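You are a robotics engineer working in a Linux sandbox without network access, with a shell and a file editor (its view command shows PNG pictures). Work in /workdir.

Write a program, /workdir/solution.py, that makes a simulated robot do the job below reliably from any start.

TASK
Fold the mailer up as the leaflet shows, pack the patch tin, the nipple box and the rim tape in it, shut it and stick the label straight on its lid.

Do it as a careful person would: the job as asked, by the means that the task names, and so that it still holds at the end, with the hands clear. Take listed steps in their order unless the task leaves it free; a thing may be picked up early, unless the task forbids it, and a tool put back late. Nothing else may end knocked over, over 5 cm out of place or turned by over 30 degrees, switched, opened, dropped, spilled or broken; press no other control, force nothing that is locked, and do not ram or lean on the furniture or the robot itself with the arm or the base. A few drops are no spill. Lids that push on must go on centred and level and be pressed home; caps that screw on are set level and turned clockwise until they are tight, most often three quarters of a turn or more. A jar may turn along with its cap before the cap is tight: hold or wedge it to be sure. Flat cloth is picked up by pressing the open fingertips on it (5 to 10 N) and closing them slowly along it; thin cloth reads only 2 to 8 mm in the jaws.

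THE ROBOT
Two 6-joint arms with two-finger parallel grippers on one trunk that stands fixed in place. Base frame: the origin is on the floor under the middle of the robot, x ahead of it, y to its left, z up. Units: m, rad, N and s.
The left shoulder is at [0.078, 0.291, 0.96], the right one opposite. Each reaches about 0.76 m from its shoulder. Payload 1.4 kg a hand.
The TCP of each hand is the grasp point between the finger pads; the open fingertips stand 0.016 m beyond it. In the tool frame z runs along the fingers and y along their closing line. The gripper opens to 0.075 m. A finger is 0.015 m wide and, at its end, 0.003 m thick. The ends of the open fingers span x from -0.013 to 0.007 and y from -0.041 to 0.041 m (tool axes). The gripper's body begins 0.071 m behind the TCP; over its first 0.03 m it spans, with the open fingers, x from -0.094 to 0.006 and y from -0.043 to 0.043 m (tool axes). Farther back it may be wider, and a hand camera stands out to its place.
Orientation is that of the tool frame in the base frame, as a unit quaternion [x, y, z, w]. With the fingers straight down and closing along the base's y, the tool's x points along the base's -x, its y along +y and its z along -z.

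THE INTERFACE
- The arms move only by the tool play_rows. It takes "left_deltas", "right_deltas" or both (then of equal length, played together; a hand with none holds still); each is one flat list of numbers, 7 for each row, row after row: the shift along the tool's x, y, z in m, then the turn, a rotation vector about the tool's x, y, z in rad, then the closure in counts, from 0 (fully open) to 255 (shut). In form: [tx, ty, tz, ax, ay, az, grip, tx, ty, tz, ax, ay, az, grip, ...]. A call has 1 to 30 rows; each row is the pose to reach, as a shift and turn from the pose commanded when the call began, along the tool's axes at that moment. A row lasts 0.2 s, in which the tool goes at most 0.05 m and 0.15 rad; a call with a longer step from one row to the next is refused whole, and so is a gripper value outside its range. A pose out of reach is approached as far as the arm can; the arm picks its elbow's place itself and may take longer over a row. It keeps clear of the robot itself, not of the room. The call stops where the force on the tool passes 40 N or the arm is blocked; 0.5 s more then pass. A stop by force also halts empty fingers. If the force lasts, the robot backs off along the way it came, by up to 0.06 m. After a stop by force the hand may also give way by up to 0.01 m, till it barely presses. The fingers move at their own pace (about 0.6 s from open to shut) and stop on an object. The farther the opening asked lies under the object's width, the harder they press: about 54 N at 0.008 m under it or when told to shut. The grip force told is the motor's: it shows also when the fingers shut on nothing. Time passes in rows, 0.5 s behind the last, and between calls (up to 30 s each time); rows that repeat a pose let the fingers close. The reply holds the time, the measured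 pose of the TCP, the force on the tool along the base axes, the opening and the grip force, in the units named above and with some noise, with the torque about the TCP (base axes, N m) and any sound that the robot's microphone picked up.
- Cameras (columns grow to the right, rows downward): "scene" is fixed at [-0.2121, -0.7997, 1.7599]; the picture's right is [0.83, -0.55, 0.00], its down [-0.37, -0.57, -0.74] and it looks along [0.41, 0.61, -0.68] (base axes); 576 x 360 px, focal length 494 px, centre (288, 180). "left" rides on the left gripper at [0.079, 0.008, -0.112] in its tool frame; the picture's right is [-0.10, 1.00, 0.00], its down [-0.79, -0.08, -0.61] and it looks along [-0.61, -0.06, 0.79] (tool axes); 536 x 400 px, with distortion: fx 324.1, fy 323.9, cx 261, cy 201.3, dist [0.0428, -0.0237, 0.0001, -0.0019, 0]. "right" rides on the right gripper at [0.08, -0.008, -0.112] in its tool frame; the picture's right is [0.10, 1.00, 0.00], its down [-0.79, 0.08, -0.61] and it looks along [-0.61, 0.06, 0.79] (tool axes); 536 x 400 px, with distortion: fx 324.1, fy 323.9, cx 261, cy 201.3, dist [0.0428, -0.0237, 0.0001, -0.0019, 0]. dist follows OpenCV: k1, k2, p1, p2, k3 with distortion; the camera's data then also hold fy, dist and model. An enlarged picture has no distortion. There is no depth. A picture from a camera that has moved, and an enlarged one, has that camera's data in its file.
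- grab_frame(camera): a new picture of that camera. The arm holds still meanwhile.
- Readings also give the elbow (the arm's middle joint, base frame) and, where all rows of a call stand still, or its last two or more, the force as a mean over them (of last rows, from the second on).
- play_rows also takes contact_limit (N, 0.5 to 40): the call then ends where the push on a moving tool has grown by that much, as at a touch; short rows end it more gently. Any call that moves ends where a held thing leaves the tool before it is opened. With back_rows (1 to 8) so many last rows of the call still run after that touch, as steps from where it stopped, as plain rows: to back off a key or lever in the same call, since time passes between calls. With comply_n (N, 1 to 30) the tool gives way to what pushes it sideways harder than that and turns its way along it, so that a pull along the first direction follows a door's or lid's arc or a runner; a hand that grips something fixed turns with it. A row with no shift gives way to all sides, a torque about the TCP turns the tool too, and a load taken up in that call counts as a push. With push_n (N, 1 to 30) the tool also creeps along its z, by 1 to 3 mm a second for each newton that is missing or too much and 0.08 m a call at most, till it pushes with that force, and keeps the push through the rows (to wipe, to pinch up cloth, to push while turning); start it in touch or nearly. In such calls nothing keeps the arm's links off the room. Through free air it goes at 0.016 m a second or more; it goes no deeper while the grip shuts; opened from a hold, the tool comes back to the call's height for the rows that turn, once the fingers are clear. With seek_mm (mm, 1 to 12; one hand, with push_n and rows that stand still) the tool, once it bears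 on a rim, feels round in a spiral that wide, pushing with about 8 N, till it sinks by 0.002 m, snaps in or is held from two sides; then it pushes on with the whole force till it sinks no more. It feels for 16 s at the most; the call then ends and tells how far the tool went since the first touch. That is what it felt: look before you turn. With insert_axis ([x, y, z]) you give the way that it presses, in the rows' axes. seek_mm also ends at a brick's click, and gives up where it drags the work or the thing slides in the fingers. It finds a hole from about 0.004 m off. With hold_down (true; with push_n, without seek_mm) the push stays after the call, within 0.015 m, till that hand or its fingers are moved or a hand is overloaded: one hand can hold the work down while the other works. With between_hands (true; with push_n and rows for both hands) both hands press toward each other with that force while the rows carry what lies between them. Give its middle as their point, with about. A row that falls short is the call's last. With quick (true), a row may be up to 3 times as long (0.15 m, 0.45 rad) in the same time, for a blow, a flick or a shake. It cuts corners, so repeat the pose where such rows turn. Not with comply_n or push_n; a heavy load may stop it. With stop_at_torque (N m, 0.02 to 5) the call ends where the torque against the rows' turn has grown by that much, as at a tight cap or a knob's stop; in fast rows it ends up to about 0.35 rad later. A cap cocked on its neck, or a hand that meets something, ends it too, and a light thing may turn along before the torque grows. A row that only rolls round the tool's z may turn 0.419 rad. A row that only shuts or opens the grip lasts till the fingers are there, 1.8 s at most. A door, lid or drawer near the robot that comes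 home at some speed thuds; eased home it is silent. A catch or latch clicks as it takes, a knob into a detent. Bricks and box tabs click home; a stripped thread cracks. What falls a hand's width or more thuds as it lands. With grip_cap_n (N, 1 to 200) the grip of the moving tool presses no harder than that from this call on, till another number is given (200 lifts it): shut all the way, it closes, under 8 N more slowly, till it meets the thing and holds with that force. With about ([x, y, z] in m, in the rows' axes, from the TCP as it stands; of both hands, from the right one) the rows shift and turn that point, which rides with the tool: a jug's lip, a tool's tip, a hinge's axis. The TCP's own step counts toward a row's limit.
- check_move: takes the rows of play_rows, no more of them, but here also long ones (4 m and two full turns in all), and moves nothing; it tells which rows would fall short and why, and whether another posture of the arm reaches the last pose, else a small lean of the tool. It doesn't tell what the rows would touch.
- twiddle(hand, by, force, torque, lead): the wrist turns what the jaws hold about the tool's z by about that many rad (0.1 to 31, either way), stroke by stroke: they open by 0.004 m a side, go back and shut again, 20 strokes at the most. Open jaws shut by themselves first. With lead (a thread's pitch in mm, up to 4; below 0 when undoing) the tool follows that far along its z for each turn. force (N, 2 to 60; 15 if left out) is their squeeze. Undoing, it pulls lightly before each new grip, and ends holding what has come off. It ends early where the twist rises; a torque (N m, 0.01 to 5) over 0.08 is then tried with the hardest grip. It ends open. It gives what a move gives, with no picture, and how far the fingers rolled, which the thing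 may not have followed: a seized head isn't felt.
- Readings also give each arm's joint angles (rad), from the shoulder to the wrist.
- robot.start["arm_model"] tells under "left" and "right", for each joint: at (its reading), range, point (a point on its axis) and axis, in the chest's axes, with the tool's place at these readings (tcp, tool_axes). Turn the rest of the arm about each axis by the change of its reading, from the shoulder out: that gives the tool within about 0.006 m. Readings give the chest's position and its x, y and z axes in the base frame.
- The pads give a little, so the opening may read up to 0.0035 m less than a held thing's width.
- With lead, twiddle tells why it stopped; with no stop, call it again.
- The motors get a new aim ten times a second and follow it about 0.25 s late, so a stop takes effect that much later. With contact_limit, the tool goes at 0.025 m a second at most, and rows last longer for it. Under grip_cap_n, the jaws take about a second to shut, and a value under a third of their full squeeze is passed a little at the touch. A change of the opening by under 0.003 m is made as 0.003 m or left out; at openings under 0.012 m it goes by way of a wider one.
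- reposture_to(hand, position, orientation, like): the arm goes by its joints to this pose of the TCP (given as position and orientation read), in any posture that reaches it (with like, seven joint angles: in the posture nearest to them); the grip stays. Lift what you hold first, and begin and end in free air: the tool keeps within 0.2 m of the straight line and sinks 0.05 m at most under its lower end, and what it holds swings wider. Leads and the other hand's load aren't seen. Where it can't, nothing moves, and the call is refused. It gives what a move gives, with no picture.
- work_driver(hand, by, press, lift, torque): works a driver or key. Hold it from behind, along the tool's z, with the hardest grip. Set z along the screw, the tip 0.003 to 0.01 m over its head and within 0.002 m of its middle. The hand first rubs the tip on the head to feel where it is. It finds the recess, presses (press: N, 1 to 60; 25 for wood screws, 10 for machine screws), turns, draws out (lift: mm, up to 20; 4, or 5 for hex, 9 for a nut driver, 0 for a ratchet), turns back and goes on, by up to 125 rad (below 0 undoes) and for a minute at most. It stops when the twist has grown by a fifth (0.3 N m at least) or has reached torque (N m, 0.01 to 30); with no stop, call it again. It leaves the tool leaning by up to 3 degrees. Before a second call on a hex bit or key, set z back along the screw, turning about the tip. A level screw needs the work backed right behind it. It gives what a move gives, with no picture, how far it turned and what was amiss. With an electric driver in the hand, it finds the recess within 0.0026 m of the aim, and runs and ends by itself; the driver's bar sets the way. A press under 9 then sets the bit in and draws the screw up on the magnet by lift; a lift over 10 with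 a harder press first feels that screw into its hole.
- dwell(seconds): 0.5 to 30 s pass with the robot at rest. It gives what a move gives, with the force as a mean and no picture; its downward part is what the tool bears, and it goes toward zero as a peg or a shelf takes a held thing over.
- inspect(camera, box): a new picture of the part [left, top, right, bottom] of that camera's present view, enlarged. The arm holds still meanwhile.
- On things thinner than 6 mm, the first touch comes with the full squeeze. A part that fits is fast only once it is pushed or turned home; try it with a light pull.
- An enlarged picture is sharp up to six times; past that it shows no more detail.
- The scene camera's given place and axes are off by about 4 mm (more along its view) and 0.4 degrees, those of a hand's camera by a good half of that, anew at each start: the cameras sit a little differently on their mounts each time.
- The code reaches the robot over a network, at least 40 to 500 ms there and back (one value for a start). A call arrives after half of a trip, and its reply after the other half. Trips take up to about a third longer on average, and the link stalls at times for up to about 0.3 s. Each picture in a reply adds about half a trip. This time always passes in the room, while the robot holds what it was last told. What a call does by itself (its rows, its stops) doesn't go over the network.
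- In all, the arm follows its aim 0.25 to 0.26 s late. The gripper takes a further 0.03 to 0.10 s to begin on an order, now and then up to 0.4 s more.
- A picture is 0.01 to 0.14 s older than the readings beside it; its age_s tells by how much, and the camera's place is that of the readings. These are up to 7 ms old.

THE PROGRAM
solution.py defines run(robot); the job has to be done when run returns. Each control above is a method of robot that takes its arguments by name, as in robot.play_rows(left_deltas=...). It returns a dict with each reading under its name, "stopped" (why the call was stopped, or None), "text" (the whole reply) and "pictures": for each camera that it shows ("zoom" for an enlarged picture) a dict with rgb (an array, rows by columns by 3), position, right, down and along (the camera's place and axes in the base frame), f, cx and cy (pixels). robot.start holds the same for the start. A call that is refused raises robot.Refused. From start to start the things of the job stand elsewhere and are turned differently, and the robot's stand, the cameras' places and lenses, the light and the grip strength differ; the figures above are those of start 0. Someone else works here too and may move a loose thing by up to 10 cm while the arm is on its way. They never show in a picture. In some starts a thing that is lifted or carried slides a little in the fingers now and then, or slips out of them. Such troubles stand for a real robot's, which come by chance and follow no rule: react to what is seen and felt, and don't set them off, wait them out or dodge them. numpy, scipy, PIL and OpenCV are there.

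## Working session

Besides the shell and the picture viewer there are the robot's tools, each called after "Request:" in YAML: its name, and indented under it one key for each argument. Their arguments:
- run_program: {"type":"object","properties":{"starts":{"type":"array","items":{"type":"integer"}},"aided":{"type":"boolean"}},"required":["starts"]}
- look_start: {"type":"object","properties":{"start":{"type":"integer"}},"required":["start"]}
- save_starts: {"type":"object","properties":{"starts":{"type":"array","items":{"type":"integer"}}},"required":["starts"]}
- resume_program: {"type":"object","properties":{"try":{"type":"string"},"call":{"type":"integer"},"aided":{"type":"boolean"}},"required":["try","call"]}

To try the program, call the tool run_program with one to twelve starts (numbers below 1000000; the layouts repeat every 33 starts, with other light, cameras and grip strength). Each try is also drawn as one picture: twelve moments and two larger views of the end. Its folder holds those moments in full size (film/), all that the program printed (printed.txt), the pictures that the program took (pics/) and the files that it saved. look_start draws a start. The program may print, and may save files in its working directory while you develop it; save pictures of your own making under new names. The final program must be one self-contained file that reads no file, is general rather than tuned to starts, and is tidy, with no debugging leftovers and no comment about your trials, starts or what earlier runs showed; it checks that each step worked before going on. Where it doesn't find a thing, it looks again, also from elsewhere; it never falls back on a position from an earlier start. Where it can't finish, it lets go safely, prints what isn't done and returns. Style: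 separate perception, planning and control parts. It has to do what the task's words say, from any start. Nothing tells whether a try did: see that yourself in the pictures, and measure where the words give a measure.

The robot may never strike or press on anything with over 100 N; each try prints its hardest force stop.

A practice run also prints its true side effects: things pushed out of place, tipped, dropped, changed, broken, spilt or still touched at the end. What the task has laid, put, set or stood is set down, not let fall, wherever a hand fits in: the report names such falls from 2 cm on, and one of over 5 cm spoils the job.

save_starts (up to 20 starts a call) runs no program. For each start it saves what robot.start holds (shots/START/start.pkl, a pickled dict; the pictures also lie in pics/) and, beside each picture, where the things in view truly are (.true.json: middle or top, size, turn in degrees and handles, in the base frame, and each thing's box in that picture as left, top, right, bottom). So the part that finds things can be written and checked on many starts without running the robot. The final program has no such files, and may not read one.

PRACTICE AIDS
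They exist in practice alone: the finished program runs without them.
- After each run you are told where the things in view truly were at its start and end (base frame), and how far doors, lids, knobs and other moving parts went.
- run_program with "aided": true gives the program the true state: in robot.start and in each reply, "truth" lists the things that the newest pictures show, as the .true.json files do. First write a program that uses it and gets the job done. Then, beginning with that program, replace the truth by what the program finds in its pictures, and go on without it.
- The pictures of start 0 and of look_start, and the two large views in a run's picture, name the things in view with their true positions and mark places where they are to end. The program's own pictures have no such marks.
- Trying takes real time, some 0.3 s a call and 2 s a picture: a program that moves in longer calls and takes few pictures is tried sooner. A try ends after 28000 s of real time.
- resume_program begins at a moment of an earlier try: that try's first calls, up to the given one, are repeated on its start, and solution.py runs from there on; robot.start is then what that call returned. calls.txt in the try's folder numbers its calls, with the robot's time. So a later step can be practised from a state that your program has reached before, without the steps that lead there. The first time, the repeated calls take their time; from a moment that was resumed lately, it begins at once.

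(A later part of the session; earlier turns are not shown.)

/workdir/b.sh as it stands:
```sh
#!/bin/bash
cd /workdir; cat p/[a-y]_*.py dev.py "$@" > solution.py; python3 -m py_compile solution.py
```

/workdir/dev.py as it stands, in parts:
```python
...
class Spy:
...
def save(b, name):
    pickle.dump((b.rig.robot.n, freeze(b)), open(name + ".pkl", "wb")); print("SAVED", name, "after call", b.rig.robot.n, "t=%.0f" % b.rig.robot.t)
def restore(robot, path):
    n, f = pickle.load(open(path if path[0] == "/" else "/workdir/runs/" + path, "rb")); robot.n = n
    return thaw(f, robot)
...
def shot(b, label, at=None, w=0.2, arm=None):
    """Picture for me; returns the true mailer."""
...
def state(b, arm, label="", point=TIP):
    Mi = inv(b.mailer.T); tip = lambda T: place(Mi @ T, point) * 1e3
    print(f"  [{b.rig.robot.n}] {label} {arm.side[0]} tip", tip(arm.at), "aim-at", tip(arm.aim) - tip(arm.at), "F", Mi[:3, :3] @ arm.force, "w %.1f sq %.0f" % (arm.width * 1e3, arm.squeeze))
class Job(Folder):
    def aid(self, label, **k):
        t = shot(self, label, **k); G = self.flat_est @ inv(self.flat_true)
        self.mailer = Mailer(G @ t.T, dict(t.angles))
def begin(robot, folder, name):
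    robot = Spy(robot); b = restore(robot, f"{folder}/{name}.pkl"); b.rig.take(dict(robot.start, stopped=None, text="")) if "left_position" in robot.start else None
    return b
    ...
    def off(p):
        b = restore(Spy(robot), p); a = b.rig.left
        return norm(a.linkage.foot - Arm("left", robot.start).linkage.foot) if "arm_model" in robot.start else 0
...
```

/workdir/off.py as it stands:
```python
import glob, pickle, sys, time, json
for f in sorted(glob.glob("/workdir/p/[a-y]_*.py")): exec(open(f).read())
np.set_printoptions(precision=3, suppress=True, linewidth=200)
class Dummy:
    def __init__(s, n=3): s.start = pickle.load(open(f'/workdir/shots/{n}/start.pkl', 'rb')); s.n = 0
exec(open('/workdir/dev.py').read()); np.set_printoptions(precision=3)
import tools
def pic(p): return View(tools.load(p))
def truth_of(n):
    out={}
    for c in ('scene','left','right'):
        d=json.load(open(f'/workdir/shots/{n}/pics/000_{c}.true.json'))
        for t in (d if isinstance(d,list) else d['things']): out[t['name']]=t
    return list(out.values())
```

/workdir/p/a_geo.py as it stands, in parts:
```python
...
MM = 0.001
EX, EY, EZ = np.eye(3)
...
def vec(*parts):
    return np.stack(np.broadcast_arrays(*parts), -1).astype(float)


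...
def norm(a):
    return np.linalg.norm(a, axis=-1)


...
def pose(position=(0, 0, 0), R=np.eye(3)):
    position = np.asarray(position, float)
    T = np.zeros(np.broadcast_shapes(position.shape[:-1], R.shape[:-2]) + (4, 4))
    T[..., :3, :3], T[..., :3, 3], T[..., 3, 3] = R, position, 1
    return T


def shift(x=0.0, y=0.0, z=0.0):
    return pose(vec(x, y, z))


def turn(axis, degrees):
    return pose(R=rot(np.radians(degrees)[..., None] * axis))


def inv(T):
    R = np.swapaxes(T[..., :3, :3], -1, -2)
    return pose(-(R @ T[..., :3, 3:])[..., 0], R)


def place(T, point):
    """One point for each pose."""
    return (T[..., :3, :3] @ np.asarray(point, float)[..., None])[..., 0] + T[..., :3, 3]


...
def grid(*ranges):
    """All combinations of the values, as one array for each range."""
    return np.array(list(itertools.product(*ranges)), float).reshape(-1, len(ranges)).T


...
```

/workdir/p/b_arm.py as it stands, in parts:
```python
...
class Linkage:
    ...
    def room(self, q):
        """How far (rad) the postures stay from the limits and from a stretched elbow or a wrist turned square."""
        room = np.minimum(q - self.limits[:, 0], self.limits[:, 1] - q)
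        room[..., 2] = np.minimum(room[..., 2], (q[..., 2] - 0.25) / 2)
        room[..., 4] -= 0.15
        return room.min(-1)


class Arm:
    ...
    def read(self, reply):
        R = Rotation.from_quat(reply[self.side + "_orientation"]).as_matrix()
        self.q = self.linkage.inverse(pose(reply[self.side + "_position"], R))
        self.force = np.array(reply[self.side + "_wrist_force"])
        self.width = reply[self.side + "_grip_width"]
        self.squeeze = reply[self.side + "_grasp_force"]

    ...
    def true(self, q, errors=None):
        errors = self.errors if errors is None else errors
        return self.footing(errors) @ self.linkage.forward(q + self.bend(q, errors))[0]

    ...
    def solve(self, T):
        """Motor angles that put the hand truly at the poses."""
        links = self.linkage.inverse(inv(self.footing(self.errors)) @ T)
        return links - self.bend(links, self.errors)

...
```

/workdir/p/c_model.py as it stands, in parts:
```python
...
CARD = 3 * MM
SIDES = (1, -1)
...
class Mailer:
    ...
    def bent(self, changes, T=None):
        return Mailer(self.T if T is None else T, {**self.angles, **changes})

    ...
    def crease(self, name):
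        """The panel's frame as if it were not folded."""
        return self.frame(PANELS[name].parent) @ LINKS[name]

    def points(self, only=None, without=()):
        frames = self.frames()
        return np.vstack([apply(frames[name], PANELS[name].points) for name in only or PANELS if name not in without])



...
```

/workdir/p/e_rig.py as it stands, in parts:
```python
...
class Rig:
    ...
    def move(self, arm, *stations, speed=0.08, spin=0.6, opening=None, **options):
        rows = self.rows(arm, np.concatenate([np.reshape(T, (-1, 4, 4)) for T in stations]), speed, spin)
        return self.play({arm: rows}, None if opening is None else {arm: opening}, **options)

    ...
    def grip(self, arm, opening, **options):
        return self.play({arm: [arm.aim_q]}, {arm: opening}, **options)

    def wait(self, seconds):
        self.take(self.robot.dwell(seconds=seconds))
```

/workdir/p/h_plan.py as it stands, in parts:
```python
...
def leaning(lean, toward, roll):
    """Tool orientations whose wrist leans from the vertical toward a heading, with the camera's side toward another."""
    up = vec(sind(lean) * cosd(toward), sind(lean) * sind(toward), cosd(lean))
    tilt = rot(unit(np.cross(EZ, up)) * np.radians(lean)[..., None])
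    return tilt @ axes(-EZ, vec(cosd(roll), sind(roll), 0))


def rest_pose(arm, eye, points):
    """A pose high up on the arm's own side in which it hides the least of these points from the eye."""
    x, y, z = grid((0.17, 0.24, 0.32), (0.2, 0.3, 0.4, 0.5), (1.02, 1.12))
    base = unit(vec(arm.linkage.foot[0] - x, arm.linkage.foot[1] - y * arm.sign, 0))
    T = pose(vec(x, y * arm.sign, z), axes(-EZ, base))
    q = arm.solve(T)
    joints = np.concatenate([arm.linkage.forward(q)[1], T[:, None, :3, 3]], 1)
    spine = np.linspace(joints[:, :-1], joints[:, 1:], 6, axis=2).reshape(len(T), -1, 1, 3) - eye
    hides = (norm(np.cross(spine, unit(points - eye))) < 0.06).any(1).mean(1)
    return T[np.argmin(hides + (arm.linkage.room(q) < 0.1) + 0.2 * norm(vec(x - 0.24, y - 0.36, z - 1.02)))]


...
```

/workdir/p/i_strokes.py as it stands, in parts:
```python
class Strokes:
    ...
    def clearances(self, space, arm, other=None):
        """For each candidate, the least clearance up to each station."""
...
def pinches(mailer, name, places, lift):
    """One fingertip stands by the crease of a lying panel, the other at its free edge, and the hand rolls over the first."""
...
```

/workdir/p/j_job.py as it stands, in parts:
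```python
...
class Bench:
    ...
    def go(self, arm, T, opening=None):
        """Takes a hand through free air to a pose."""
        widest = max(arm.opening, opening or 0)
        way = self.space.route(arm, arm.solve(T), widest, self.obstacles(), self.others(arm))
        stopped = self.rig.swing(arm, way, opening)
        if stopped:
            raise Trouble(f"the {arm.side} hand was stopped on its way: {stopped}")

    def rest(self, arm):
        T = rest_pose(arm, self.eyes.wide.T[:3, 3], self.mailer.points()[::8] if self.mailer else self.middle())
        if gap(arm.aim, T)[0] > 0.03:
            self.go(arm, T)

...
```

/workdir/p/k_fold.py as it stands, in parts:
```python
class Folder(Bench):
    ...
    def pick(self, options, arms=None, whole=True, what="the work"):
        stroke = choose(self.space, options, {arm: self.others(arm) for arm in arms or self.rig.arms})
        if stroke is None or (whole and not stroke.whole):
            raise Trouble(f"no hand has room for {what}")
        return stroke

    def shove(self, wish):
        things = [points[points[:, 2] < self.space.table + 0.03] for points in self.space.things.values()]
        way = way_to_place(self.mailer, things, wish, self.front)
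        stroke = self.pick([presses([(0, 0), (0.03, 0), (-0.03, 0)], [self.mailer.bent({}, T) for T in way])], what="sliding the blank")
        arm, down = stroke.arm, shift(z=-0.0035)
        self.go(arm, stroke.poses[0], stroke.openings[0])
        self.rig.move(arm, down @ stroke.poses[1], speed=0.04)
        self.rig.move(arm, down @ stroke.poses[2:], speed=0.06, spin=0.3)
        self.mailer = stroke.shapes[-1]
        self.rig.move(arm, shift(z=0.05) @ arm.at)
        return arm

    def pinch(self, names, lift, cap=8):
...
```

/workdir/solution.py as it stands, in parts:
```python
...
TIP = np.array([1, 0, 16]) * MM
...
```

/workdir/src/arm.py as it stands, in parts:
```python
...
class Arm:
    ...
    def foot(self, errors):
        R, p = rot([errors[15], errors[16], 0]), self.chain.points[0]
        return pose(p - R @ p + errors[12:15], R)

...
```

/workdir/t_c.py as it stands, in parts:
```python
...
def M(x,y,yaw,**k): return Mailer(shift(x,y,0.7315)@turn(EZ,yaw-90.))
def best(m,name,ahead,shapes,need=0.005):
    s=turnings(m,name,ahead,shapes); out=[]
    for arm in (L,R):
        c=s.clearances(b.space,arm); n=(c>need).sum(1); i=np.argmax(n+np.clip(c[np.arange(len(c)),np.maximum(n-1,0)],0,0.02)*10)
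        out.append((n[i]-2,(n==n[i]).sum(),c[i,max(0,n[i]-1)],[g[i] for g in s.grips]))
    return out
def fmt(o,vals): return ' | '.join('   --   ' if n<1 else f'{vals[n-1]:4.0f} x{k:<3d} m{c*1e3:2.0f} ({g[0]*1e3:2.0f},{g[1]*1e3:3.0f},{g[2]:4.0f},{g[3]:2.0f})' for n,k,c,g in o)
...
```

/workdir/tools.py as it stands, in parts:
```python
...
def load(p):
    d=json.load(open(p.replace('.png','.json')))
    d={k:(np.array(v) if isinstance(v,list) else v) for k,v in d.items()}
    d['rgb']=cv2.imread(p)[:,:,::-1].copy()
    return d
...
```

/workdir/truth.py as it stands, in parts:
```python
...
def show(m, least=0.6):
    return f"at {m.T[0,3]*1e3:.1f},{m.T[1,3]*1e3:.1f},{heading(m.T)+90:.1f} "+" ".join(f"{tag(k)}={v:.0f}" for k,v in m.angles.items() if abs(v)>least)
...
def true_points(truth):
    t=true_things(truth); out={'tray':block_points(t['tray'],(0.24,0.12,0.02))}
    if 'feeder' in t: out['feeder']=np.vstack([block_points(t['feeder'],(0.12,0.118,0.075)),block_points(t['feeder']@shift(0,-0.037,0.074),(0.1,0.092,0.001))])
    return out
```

```bash
cd /workdir && python3 - <<'E'
s=open('dev.py').read()
s=s[:s.index('def begin(')]
s+='''def auto(robot, name):
    """The newest saved state of this name for the start that the robot is in."""
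    import glob
    robot = Spy(robot); eye = np.array(robot.start["pictures"]["zoom"]["position"])
    for p in sorted(glob.glob(f"/workdir/runs/*/{name}.pkl"), reverse=True):
        b = restore(robot, p)
        if norm(b.eyes.wide.T[:3, 3] - eye) < 1e-3:
            b.start_no = int(p.split("start")[1].split("/")[0]); print("from", p); return b
def layout(n):
    import json
    out = {}
    for c in ("scene", "left", "right"):
        d = json.load(open(f"/workdir/shots/{n % 33}/pics/000_{c}.true.json"))
        for t in (d if isinstance(d, list) else d["things"]): out[t["name"]] = t
    return list(out.values())
def keep(b, name):
    b.aid(name); save(b, name)
'''
open('dev.py','w').write(s)
E
cat > x/f1.py <<'E'

def run(robot):
    b = auto(robot, "cal2"); rig = b.rig
    b.space.things = true_points(layout(b.start_no)); b.front = b.mailer.points()[:, 0].min()
    arm = b.shove(np.array([0.36, 0, -90])); print("planned", show(b.mailer)); b.rest(arm); keep(b, "placed")
    for i in range(3):
        s = b.pinch(["front"], 45); b.aid("pinched")
        if b.mailer["front"] > 17: break
    keep(b, "lifted")
E
./b.sh x/f1.py
```

```text
(no output)
```

Request:
resume_program:
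  try: "026_start3"
  call: 35
  aided: true

```text
start 3: the program crashed; ended at 81 s after 5 calls; force stops 0; side effects: none; picture: runs/027_start3/film.png
truly, at the start (base frame, m): mailer middle [0.408, 0.012, 0.731], turned -91.0 degrees; patch tin middle [0.557, -0.332, 0.742], turned 161.0 degrees; mailer inside top [0.412, 0.012, 0.733], turned -91.0 degrees; nipple box middle [0.583, -0.265, 0.742], turned 152.0 degrees; rim tape middle [0.616, -0.198, 0.742], turned 157.0 degrees; label middle [0.422, 0.416, 0.805], turned -115.0 degrees; mailer left front ear middle [0.318, 0.123, 0.731], turned to -0.0 degrees (shut 90.0, open 0.0); mailer left outer wall middle [0.409, 0.137, 0.731], turned to -0.0 degrees (shut 90.0, open 0.0); mailer front wall middle [0.315, 0.013, 0.731], turned to 0.0 degrees (shut 90.0, open 0.0); mailer left wall top middle [0.41, 0.177, 0.731], turned to 0.0 degrees (shut 90.0, open 0.0); mailer left inner wall middle [0.41, 0.216, 0.731], turned to 0.0 degrees (shut 90.0, open 0.0); mailer left back ear middle [0.501, 0.121, 0.731], turned to 0.0 degrees (shut 90.0, open 0.0); mailer right front ear middle [0.315, -0.097, 0.731], turned to -0.0 degrees (shut 90.0, open 0.0); mailer back wall middle [0.501, 0.011, 0.731], turned to -0.0 degrees (shut 90.0, open 0.0); mailer right outer wall middle [0.406, -0.113, 0.731], turned to -0.0 degrees (shut 90.0, open 0.0); mailer left lid wing middle [0.593, 0.114, 0.731], turned to 0.0 degrees (shut 90.0, open 0.0)
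truly, at the end (base frame, m): mailer middle [0.387, 0.018, 0.732], turned -90.0 degrees; patch tin middle [0.557, -0.332, 0.742], turned 161.0 degrees; mailer inside top [0.391, 0.018, 0.733], turned -90.0 degrees; nipple box middle [0.583, -0.265, 0.742], turned 152.0 degrees; rim tape middle [0.616, -0.198, 0.742], turned 157.0 degrees; label middle [0.422, 0.416, 0.805], turned -115.0 degrees; mailer left inner wall middle [0.386, 0.222, 0.732], turned to 0.0 degrees (shut 90.0, open 0.0); mailer left wall top middle [0.386, 0.183, 0.732], turned to 0.0 degrees (shut 90.0, open 0.0); mailer left front ear middle [0.295, 0.127, 0.732], turned to 0.0 degrees (shut 90.0, open 0.0); mailer left outer wall middle [0.386, 0.143, 0.732], turned to 0.0 degrees (shut 90.0, open 0.0); label feeder middle [0.455, 0.401, 0.767], turned -115.0 degrees; mailer left back ear middle [0.478, 0.128, 0.732], turned to 0.0 degrees (shut 90.0, open 0.0); mailer right inner wall middle [0.388, -0.186, 0.732], turned to -0.0 degrees (shut 90.0, open 0.0); mailer front wall middle [0.294, 0.017, 0.732], turned to 0.0 degrees (shut 90.0, open 0.0); mailer right wall top middle [0.388, -0.147, 0.732], turned to 0.0 degrees (shut 90.0, open 0.0); mailer back wall middle [0.48, 0.018, 0.732], turned to 0.0 degrees (shut 90.0, open 0.0)
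truly, parts that move: mailer left front ear turns from 90 (shut) to 0 (open) degrees: -0 at the start, -0 to -0 on the way, 0 at the end; mailer left outer wall turns from 90 (shut) to 0 (open) degrees: -0 at the start, -0 to -0 on the way, 0 at the end; mailer front wall turns from 90 (shut) to 0 (open) degrees: 0 at the start, 0 to 0 on the way, 0 at the end; mailer left wall top turns from 90 (shut) to 0 (open) degrees: 0 at the start, 0 to 0 on the way, 0 at the end; mailer left inner wall turns from 90 (shut) to 0 (open) degrees: 0 at the start, 0 to 0 on the way, 0 at the end; mailer left back ear turns from 90 (shut) to 0 (open) degrees: 0 at the start, 0 to 0 on the way, 0 at the end; mailer right front ear turns from 90 (shut) to 0 (open) degrees: -0 at the start, -0 to -0 on the way, 0 at the end; mailer back wall turns from 90 (shut) to 0 (open) degrees: -0 at the start, -0 to -0 on the way, 0 at the end
from /workdir/runs/026_start3/cal2.pkl
planned at 360.0,20.0,0.0 
  [40] TEXT left hand out of reach, approached as far as the arm can: row 9 (row 9: joint 4 at its end (1 is at the shoulder); short by 0.02 m and 0.0 rad)
Traceback (most recent call last):
  File "solution.py", line 1336, in run
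    arm = b.shove(np.array([0.36, 0, -90])); print("planned", show(b.mailer)); b.rest(arm); keep(b, "placed")
                                                                               ~~~~~~^^^^^
  File "solution.py", line 1164, in rest
    self.go(arm, T)
    ~~~~~~~^^^^^^^^
  File "solution.py", line 1159, in go
    raise Trouble(f"the {arm.side} hand was stopped on its way: {stopped}")
<run_path>.Trouble: the left hand was stopped on its way: out of reach
```

```bash
cd /workdir && cat > /tmp/t.py <<'E'
exec(open('/workdir/off.py').read())
b=restore(Dummy(),'026_start3/cal2.pkl'); L,R=b.rig.arms
for a in (L,R):
    T=rest_pose(a,b.eyes.wide.T[:3,3],b.mailer.points()[::8]); q=a.solve(T); print(T[:3,3],np.degrees(q),a.linkage.room(q))
a=L
for z in (0.95,1.0,1.05,1.1,1.15):
  for lean in (0,20,40):
    row=[]
    for r in (0.12,0.16,0.2,0.25,0.3,0.35):
        T=pose([0.06+r,0.3,z],leaning(np.array(lean*1.),np.array(180.),np.array(180.))); row.append(a.linkage.room(a.solve(T)))
    print(z,lean,np.round(row,2))
E
python3 /tmp/t.py
```

```text
[0.17 0.3  1.12] [  2.561 -14.904  70.159 124.678   3.63   -0.772] -0.40014972843896457
[ 0.24 -0.4   1.02] [-30.078  -3.852  85.555  96.688   0.84    0.788] 0.08836045967399553
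0.95 0 [0.26 0.32 0.35 0.35 0.31 0.24]
0.95 20 [0.39 0.51 0.6  0.68 0.7  0.64]
0.95 40 [0.34 0.49 0.52 0.6  0.72 0.84]
1.0 0 [0.07 0.12 0.15 0.15 0.11 0.03]
1.0 20 [0.22 0.33 0.41 0.48 0.51 0.5 ]
1.0 40 [0.37 0.53 0.67 0.8  0.83 0.76]
1.05 0 [-0.12 -0.07 -0.05 -0.05 -0.1  -0.23]
1.05 20 [0.07 0.16 0.23 0.28 0.31 0.29]
1.05 40 [0.26 0.39 0.51 0.63 0.71 0.65]
1.1 0 [-0.31 -0.27 -0.26 -0.28 -0.38 -0.58]
1.1 20 [-0.1  -0.02  0.04  0.08  0.09  0.05]
1.1 40 [0.14 0.25 0.35 0.45 0.53 0.53]
1.15 0 [-0.52 -0.5  -0.51 -0.62 -0.71 -0.63]
1.15 20 [-0.28 -0.22 -0.17 -0.15 -0.18 -0.41]
1.15 40 [-0.    0.1   0.18  0.27  0.33  0.35]
```

```bash
cd /workdir && python3 - <<'E'
s=open('p/h_plan.py').read()
old=s[s.index("    x, y, z = grid((0.17, 0.24, 0.32)"):s.index("    q = arm.solve(T)\n    joints = np.concatenate")]
new='''    x, y, lean = grid((0.2, 0.26, 0.32), (0.2, 0.3, 0.4, 0.5), (0, 30))
    z, home = 0.99 + lean * 0.002, np.degrees(np.arctan2(arm.linkage.foot[1] - y * arm.sign, arm.linkage.foot[0] - x))
    T = pose(vec(x, y * arm.sign, z), leaning(lean, home, home))
'''
s=s.replace(old,new).replace("hides + (arm.linkage.room(q) < 0.1) + 0.2 * norm(vec(x - 0.24, y - 0.36, z - 1.02))","hides + 9 * (arm.linkage.room(q) < 0.08) + 0.2 * norm(vec(x - 0.24, y - 0.36, z - 0.99))")
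open('p/h_plan.py','w').write(s)
s=open('p/k_fold.py').read()
s=s.replace('''        self.rig.move(arm, down @ stroke.poses[2:], speed=0.06, spin=0.3)
''','''        state(self, arm, "down")
        for k in (2, 5, 8, 11):
            self.rig.move(arm, down @ stroke.poses[k:k + 3], speed=0.06, spin=0.3)
            state(self, arm, "drag")
''').replace("shift(z=-0.0035)","shift(z=-0.006)")
open('p/k_fold.py','w').write(s)
E
./b.sh x/f1.py
```

```text
(no output)
```

Request:
resume_program:
  try: "026_start3"
  call: 35
  aided: true

```text
start 3: the program ran to its end; ended at 146 s after 37 calls; force stops 0; side effects: none; picture: runs/028_start3/film.png
truly, at the start (base frame, m): mailer middle [0.408, 0.012, 0.731], turned -91.0 degrees; patch tin middle [0.557, -0.332, 0.742], turned 161.0 degrees; mailer inside top [0.412, 0.012, 0.733], turned -91.0 degrees; nipple box middle [0.583, -0.265, 0.742], turned 152.0 degrees; rim tape middle [0.616, -0.198, 0.742], turned 157.0 degrees; label middle [0.422, 0.416, 0.805], turned -115.0 degrees; mailer left front ear middle [0.318, 0.123, 0.731], turned to -0.0 degrees (shut 90.0, open 0.0); mailer left outer wall middle [0.409, 0.137, 0.731], turned to -0.0 degrees (shut 90.0, open 0.0); mailer front wall middle [0.315, 0.013, 0.731], turned to 0.0 degrees (shut 90.0, open 0.0); mailer left wall top middle [0.41, 0.177, 0.731], turned to 0.0 degrees (shut 90.0, open 0.0); mailer left inner wall middle [0.41, 0.216, 0.731], turned to 0.0 degrees (shut 90.0, open 0.0); mailer left back ear middle [0.501, 0.121, 0.731], turned to 0.0 degrees (shut 90.0, open 0.0); mailer right front ear middle [0.315, -0.097, 0.731], turned to -0.0 degrees (shut 90.0, open 0.0); mailer back wall middle [0.501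, 0.011, 0.731], turned to -0.0 degrees (shut 90.0, open 0.0); mailer right outer wall middle [0.406, -0.113, 0.731], turned to -0.0 degrees (shut 90.0, open 0.0); mailer left lid wing middle [0.593, 0.114, 0.731], turned to 0.0 degrees (shut 90.0, open 0.0)
truly, at the end (base frame, m): mailer middle [0.387, 0.016, 0.732], turned -91.0 degrees; mailer inside top [0.391, 0.016, 0.733], turned -91.0 degrees; rim tape middle [0.616, -0.198, 0.742], turned 157.0 degrees; label middle [0.422, 0.416, 0.805], turned -115.0 degrees; mailer front wall middle [0.294, 0.018, 0.735], turned to 5.4 degrees (shut 90.0, open 0.0); mailer right front ear middle [0.293, -0.092, 0.735], turned to 0.0 degrees (shut 90.0, open 0.0); mailer right outer wall middle [0.384, -0.109, 0.732], turned to 0.0 degrees (shut 90.0, open 0.0); mailer left front ear middle [0.298, 0.128, 0.735], turned to 0.0 degrees (shut 90.0, open 0.0); mailer right wall top middle [0.383, -0.149, 0.732], turned to -0.0 degrees (shut 90.0, open 0.0); mailer back wall middle [0.48, 0.014, 0.732], turned to -0.1 degrees (shut 90.0, open 0.0); mailer left outer wall middle [0.389, 0.141, 0.732], turned to 0.0 degrees (shut 90.0, open 0.0); mailer right back ear middle [0.476, -0.096, 0.732], turned to 0.0 degrees (shut 90.0, open 0.0); mailer right inner wall middle [0.383, -0.188, 0.732], turned to 0.0 degrees (shut 90.0, open 0.0); mailer left wall top middle [0.39, 0.181, 0.732], turned to 0.0 degrees (shut 90.0, open 0.0); mailer left back ear middle [0.481, 0.124, 0.732], turned to 0.0 degrees (shut 90.0, open 0.0); mailer left inner wall middle [0.391, 0.22, 0.732], turned to 0.0 degrees (shut 90.0, open 0.0)
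truly, parts that move: mailer left front ear turns from 90 (shut) to 0 (open) degrees: -0 at the start, -0 to -0 on the way, 0 at the end; mailer left outer wall turns from 90 (shut) to 0 (open) degrees: -0 at the start, -0 to -0 on the way, 0 at the end; mailer front wall turns from 90 (shut) to 0 (open) degrees: 0 at the start, 0 to 5.9 on the way, 5.4 at the end; mailer left wall top turns from 90 (shut) to 0 (open) degrees: 0 at the start, 0 to 0 on the way, 0 at the end; mailer left inner wall turns from 90 (shut) to 0 (open) degrees: 0 at the start, 0 to 0 on the way, 0 at the end; mailer left back ear turns from 90 (shut) to 0 (open) degrees: 0 at the start, 0 to 0 on the way, 0 at the end; mailer right front ear turns from 90 (shut) to 0 (open) degrees: -0 at the start, -0 to -0 on the way, 0 at the end; mailer back wall turns from 90 (shut) to 0 (open) degrees: -0 at the start, -0.1 to -0 on the way, -0.1 at the end
from /workdir/runs/026_start3/cal2.pkl
  [37] down l tip [0.4 0.3 0.5] aim-at [-0.5 -0.3 -5. ] F [0.9 0.8 6.4] w 70.1 sq 0
  [38] drag l tip [-2.7 -0.3  1.9] aim-at [ -8.8 -10.6  -6.4] F [ 4.3  4.8 10.3] w 69.8 sq 0
  [39] drag l tip [-7.5 -3.2  2.4] aim-at [-15.3 -18.6  -6.9] F [ 4.6  4.8 12.6] w 69.6 sq 0
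  [40] drag l tip [-4.7 -8.9  1.5] aim-at [ -9.5 -23.4  -6. ] F [ 3.2  6.  12.3] w 69.8 sq 0
  [41] drag l tip [ -2.9 -19.8   0.4] aim-at [ -2.7 -23.1  -5. ] F [-0.9  7.  13.4] w 70.1 sq 0
planned at 360.0,20.0,0.0 
[44] placed: true at 391.0,15.3,-0.6 
SAVED placed after call 44 t=84
  [46] pressed r tip [ 31.  -93.9  -0.8] aim-at [-0.8  2.  -4.4] F [ 5.  -4.7 18.5] w 74.7 sq 0
  [47] pinched r tip [ 30.8 -93.9  -0.9] aim-at [-0.6  2.  -4.3] F [ 2.7 -1.8 18.5] w 70.6 sq 6
  [48] rolled r tip [ 30.1 -80.9  22.5] aim-at [ 0.   0.3 -1.1] F [ 0.6 -1.2  1.1] w 51.7 sq 0
[49] rolled: true at 389.8,16.0,-0.8 front=3
[53] pinched: true at 389.8,15.9,-0.8 front=3
  [55] pressed r tip [ 30.4 -93.8  -1. ] aim-at [-0.3  2.  -4.2] F [ 5.3 -4.9 18.8] w 74.6 sq 0
  [56] pinched r tip [ 30.1 -93.7  -0.9] aim-at [ 0.1  1.9 -4.3] F [ 3.4 -4.2 16.2] w 71.0 sq 11
  [57] rolled r tip [ 28.9 -81.7  23.5] aim-at [ 1.2  1.2 -2.1] F [0.6 0.5 0.4] w 54.2 sq 0
[58] rolled: true at 388.3,16.1,-1.0 front=5
[62] pinched: true at 388.4,16.1,-1.1 front=5
  [64] pressed r tip [ 30.7 -94.   -0.6] aim-at [-0.5  2.3 -4.6] F [ 4.3 -3.4 13.8] w 74.2 sq 0
  [65] pinched r tip [ 30.6 -94.3  -0.9] aim-at [-0.4  2.6 -4.3] F [ 2.8 -2.6 17.8] w 70.2 sq 7
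  [66] rolled r tip [ 29.9 -82.1  21.9] aim-at [ 0.2  1.7 -0.6] F [-3.1  4.6 -1.8] w 46.2 sq 0
[67] rolled: true at 386.8,16.0,-1.2 front=6
[71] pinched: true at 386.8,16.0,-1.2 front=5
[72] lifted: true at 386.8,16.0,-1.2 front=5
SAVED lifted after call 72 t=145
```

```bash
cd /workdir && cat > x/f2.py <<'E'

def run(robot):
    b = auto(robot, "placed"); rig = b.rig
    def pinch(name, places, lift, cap, deep):
        stroke = b.pick([pinches(b.mailer, name, places, lift)])
        arm, poses, span = stroke.arm, stroke.poses, stroke.openings[0]
        z, slant, flip = [g[stroke.index] for g in grid(places, np.arange(-40, 41, 10), SIDES)]
        print(name, arm.side, z, slant, flip, "cap", cap, "deep", deep)
        b.go(arm, poses[0], span)
        rig.move(arm, poses[1:3], shift(z=-0.006) @ poses[2], speed=0.03)
        rig.grip(arm, 0, grip_cap_n=cap); rig.wait(0.5); state(b, arm, "pinched")
        C = b.mailer.crease(name); foot = place(inv(C) @ poses[2], TIP)[0] - span / 2
        for roll in range(8, lift + 1, 8):
            T = C @ shift(foot, CARD / 2) @ turn(EZ, roll) @ shift(-foot, -CARD / 2) @ inv(C) @ poses[2]
            rig.move(arm, shift(z=-0.006 - deep * roll / 40) @ T, spin=0.5)
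            state(b, arm, f"roll {roll}"); shot(b, "roll")
        rig.grip(arm, span); rig.move(arm, poses[5]); b.aid("free")
    pinch("front", [-0.03, 0.03], 40, 5, 0.010)
    pinch(("inner", 1), [0], 40, 8, 0.014)
    pinch(("inner", -1), [0], 40, 4, 0.006)
E
./b.sh x/f2.py
```

```text
(no output)
```

Request:
resume_program:
  try: "028_start3"
  call: 44
  aided: true

```text
start 3: the program ran to its end; ended at 159 s after 51 calls; force stops 0; side effects: none; picture: runs/029_start3/film.png
truly, at the start (base frame, m): mailer middle [0.408, 0.012, 0.731], turned -91.0 degrees; patch tin middle [0.557, -0.332, 0.742], turned 161.0 degrees; mailer inside top [0.412, 0.012, 0.733], turned -91.0 degrees; nipple box middle [0.583, -0.265, 0.742], turned 152.0 degrees; rim tape middle [0.616, -0.198, 0.742], turned 157.0 degrees; label middle [0.422, 0.416, 0.805], turned -115.0 degrees; mailer left front ear middle [0.318, 0.123, 0.731], turned to -0.0 degrees (shut 90.0, open 0.0); mailer left outer wall middle [0.409, 0.137, 0.731], turned to -0.0 degrees (shut 90.0, open 0.0); mailer front wall middle [0.315, 0.013, 0.731], turned to 0.0 degrees (shut 90.0, open 0.0); mailer left wall top middle [0.41, 0.177, 0.731], turned to 0.0 degrees (shut 90.0, open 0.0); mailer left inner wall middle [0.41, 0.216, 0.731], turned to 0.0 degrees (shut 90.0, open 0.0); mailer left back ear middle [0.501, 0.121, 0.731], turned to 0.0 degrees (shut 90.0, open 0.0); mailer right front ear middle [0.315, -0.097, 0.731], turned to -0.0 degrees (shut 90.0, open 0.0); mailer back wall middle [0.501, 0.011, 0.731], turned to -0.0 degrees (shut 90.0, open 0.0); mailer right outer wall middle [0.406, -0.113, 0.731], turned to -0.0 degrees (shut 90.0, open 0.0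); mailer left lid wing middle [0.593, 0.114, 0.731], turned to 0.0 degrees (shut 90.0, open 0.0)
truly, at the end (base frame, m): mailer middle [0.385, 0.013, 0.732], turned -89.0 degrees; patch tin middle [0.557, -0.332, 0.742], turned 161.0 degrees; mailer inside top [0.389, 0.013, 0.733], turned -89.0 degrees; nipple box middle [0.583, -0.265, 0.742], turned 152.0 degrees; rim tape middle [0.616, -0.198, 0.742], turned 157.0 degrees; label middle [0.422, 0.416, 0.805], turned -115.0 degrees; mailer right inner wall middle [0.389, -0.191, 0.739], turned to 12.8 degrees (shut 90.0, open 0.0); mailer left inner wall middle [0.38, 0.216, 0.734], turned to 5.3 degrees (shut 90.0, open 0.0); mailer right wall top middle [0.388, -0.152, 0.732], turned to -1.4 degrees (shut 90.0, open 0.0); mailer left wall top middle [0.381, 0.177, 0.732], turned to -1.3 degrees (shut 90.0, open 0.0); mailer right outer wall middle [0.387, -0.112, 0.732], turned to 0.1 degrees (shut 90.0, open 0.0); mailer left outer wall middle [0.382, 0.138, 0.732], turned to 0.1 degrees (shut 90.0, open 0.0); mailer right front ear middle [0.296, -0.099, 0.741], turned to 0.0 degrees (shut 90.0, open 0.0); mailer left front ear middle [0.292, 0.121, 0.741], turned to 0.0 degrees (shut 90.0, open 0.0); mailer left back ear middle [0.474, 0.125, 0.732], turned to 0.1 degrees (shut 90.0, open 0.0); mailer right back ear middle [0.478, -0.096, 0.732], turned to 0.0 degrees (shut 90.0, open 0.0)
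truly, parts that move: mailer left front ear turns from 90 (shut) to 0 (open) degrees: -0 at the start, -0 to -0 on the way, 0 at the end; mailer left outer wall turns from 90 (shut) to 0 (open) degrees: -0 at the start, -0.1 to 0.1 on the way, 0.1 at the end; mailer front wall turns from 90 (shut) to 0 (open) degrees: 0 at the start, 0 to 40.1 on the way, 15.3 at the end; mailer left wall top turns from 90 (shut) to 0 (open) degrees: 0 at the start, -3 to 0.4 on the way, -1.3 at the end; mailer left inner wall turns from 90 (shut) to 0 (open) degrees: 0 at the start, 0 to 23.1 on the way, 5.3 at the end; mailer left back ear turns from 90 (shut) to 0 (open) degrees: 0 at the start, 0 to 0.1 on the way, 0.1 at the end; mailer right front ear turns from 90 (shut) to 0 (open) degrees: -0 at the start, -0 to -0 on the way, 0 at the end; mailer back wall turns from 90 (shut) to 0 (open) degrees: -0 at the start, -0.1 to -0 on the way, -0 at the end
m-at [-0.2  1.8 -9.2] F [-1.8  1.5 14.9] w 69.4 sq 6
[54] roll: true at 390.9,15.3,-0.7 front=24
  [55] roll 32 r tip [ 30.1 -89.4  18.1] aim-at [  0.1   3.  -11.2] F [ 0.7 -0.2 16.7] w 69.3 sq 5
[56] roll: true at 390.9,15.3,-0.7 front=32
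  [57] roll 40 r tip [ 29.6 -86.5  22.5] aim-at [  0.5   3.1 -13.3] F [-0.5  4.5 15.1] w 69.1 sq 4
[58] roll: true at 390.9,15.3,-0.7 front=40
[61] free: true at 390.5,15.1,-0.6 front=15
('inner', 1) right 0.0 0.0 1.0 cap 8 deep 0.014
  [65] pinched r tip [204.5  -2.2  -0.8] aim-at [-3.5  1.9 -5.2] F [ 4.2  2.5 13.1] w 65.1 sq 9
  [66] roll 8 r tip [204.3  -2.4   3.9] aim-at [-3.4  2.2 -7.7] F [ 3.4  1.6 16.2] w 65.1 sq 8
[67] roll: true at 391.3,15.6,-0.8 front=15 iR=8
  [68] roll 16 r tip [203.7  -2.6   8.6] aim-at [ -3.6   2.4 -10.2] F [ 2.4  0.7 19.2] w 65.1 sq 8
[69] roll: true at 391.2,15.6,-0.9 front=15 iR=16
  [70] roll 24 r tip [202.   -2.6  13.3] aim-at [ -3.4   2.4 -12.8] F [-0.8  1.5 22.6] w 65.0 sq 8
[71] roll: true at 391.2,15.6,-0.9 front=15 iR=24
  [72] roll 32 r tip [200.9  -3.2  17.5] aim-at [ -4.5   3.  -15.3] F [-3.3  1.9 21.5] w 65.0 sq 9
[73] roll: true at 390.9,15.5,-0.8 front=15 iR=33
  [74] roll 40 r tip [200.   -2.2  21.8] aim-at [ -6.4   2.  -18.2] F [-3.2  1.7 21.1] w 65.0 sq 8
[75] roll: true at 385.4,13.7,1.0 front=15 iR=42
[78] free: true at 385.0,13.1,1.0 front=15 tR=-1 iR=13
('inner', -1) left 0.0 0.0 -1.0 cap 4 deep 0.006
  [82] pinched l tip [-203.     0.4   -0.1] aim-at [ 1.9 -0.5 -6. ] F [-2.   0.2 15. ] w 67.7 sq 5
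  [83] roll 8 l tip [-202.8    0.3    4.5] aim-at [ 1.9 -0.4 -6.7] F [-5.1 -0.6 17.2] w 67.5 sq 4
[84] roll: true at 385.2,11.7,1.1 front=15 tR=-1 iR=13 iL=8
  [85] roll 16 l tip [-202.    -0.4    9.3] aim-at [ 1.9  0.3 -7.7] F [-2.8  0.8 16.7] w 67.4 sq 2
[86] roll: true at 385.2,11.7,1.1 front=15 tR=-1 iR=13 iL=15
  [87] roll 24 l tip [-201.1   -1.    14.3] aim-at [ 2.5  0.9 -9.1] F [-0.  -0.4 15.3] w 67.4 sq 2
[88] roll: true at 385.2,11.7,1.1 front=15 tR=-1 iR=13 iL=23
  [89] stopped: stopped in row 2 (left hand): the held thing left the tool; the commanded pose is now the measured one
  [89] roll 32 l tip [-201.    -2.7   18.4] aim-at [0. 0. 0.] F [ 2.   3.4 -1.9] w 52.2 sq 0
[90] roll: true at 384.8,15.7,0.8 front=15 tR=-1 iR=13 tL=-2 iL=5
  [91] roll 40 l tip [-193.3    0.9   13. ] aim-at [-0.3 -1.  -1.5] F [-1.3 -3.4  1.4] w 27.0 sq 0
[92] roll: true at 384.8,15.7,0.7 front=15 tR=-1 iR=13 tL=-2 iL=5
[95] free: true at 384.5,12.7,1.2 front=15 tR=-1 iR=13 tL=-1 iL=5
```

```bash
cd /workdir && cat > /tmp/t.py <<'E'
exec(open('/workdir/t_c.py').read().split("if __name__")[0])
POSES=[(0.36,0,0),(0.38,0,0),(0.33,0.05,-12),(0.36,0.09,3),(0.37,0.05,6),(0.35,0.04,-9)]
for p in POSES:
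    m=M(*p); print(p)
    for n,pl in (('front',np.array([-60,-30,30,60])*MM),(('back ear',1),[-.01,0,.01]),(('back ear',-1),[-.01,0,.01]),(('inner',1),[0]),(('inner',-1),[0])):
        print(' ',tag(n),[max([0]+[l for l in (30,40,50,55,60) if pinches(m,n,pl,l).clearances(b.space,a)[:,-1].max()>0.004]) for a in (L,R)],end='')
    print()
    for th,ah in ((15,35),(22,35),(26,40),(30,40)):
        v=list(range(th+ah,141,10))+[147]
        print('  front',th,ah,fmt(best(m.bent({'front':th}),'front',ah,[m.bent({'front':t}) for t in v]),v))
E
python3 /tmp/t.py
```

```text
(0.36, 0, 0)
  front [60, 60]  beR [60, 60]  beL [60, 60]  iR [30, 60]  iL [60, 30]
  front 15 35    --    |    --   
  front 22 35    --    |    --   
  front 26 40  136 x1   m 6 (43,-14,  30, 1) |    --   
  front 30 40  147 x1   m 5 (47,-18,  45, 1) |  140 x1   m 7 (43,  8, -30,-1)
(0.38, 0, 0)
  front [60, 60]  beR [60, 60]  beL [60, 60]  iR [0, 60]  iL [60, 0]
  front 15 35    --    |    --   
  front 22 35    --    |    --   
  front 26 40  136 x1   m 7 (57,-29,  45, 1) |  136 x4   m 9 (43,  8, -30,-1)
  front 30 40  140 x6   m15 (57,  8,  45, 1) |  147 x1   m 9 (47, 13, -45,-1)
(0.33, 0.05, -12)
  front [60, 60]  beR [60, 55]  beL [60, 30]  iR [60, 55]  iL [60, 0]
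  front 15 35    --    |    --   
  front 22 35    --    |    --   
  front 26 40    --    |    --   
  front 30 40  130 x2   m 8 (51, 32,  15,-1) |   90 x1   m11 (41, -8,  15,-1)
(0.36, 0.09, 3)
  front [60, 60]  beR [60, 55]  beL [60, 0]  iR [60, 60]  iL [60, 0]
  front 15 35    --    |    --   
  front 22 35    --    |    --   
  front 26 40  126 x2   m10 (40, -3,   0, 1) |    --   
  front 30 40  140 x1   m11 (43,-14,  30, 1) |  140 x1   m 7 (47, 13, -45,-1)
(0.37, 0.05, 6)
  front [60, 60]  beR [60, 60]  beL [60, 60]  iR [60, 60]  iL [60, 0]
  front 15 35    --    |    --   
  front 22 35  107 x1   m 6 (41,  3, -15, 1) |    --   
  front 26 40  136 x5   m11 (54,-54,  30, 1) |  136 x1   m 6 (47, 13, -45,-1)
  front 30 40  147 x1   m 5 (47,-18,  45, 1) |  140 x4   m 9 (57,-13, -45,-1)
(0.35, 0.04, -9)
  front [60, 60]  beR [60, 55]  beL [60, 30]  iR [60, 60]  iL [60, 0]
  front 15 35    --    |    --   
  front 22 35    --    |    --   
  front 26 40  126 x3   m 9 (54, 57,  30, 1) |   96 x1   m11 (41, -8,  15,-1)
  front 30 40  140 x1   m 5 (47,-18,  45, 1) |  120 x2   m 7 (51, 44, -15,-1)
```

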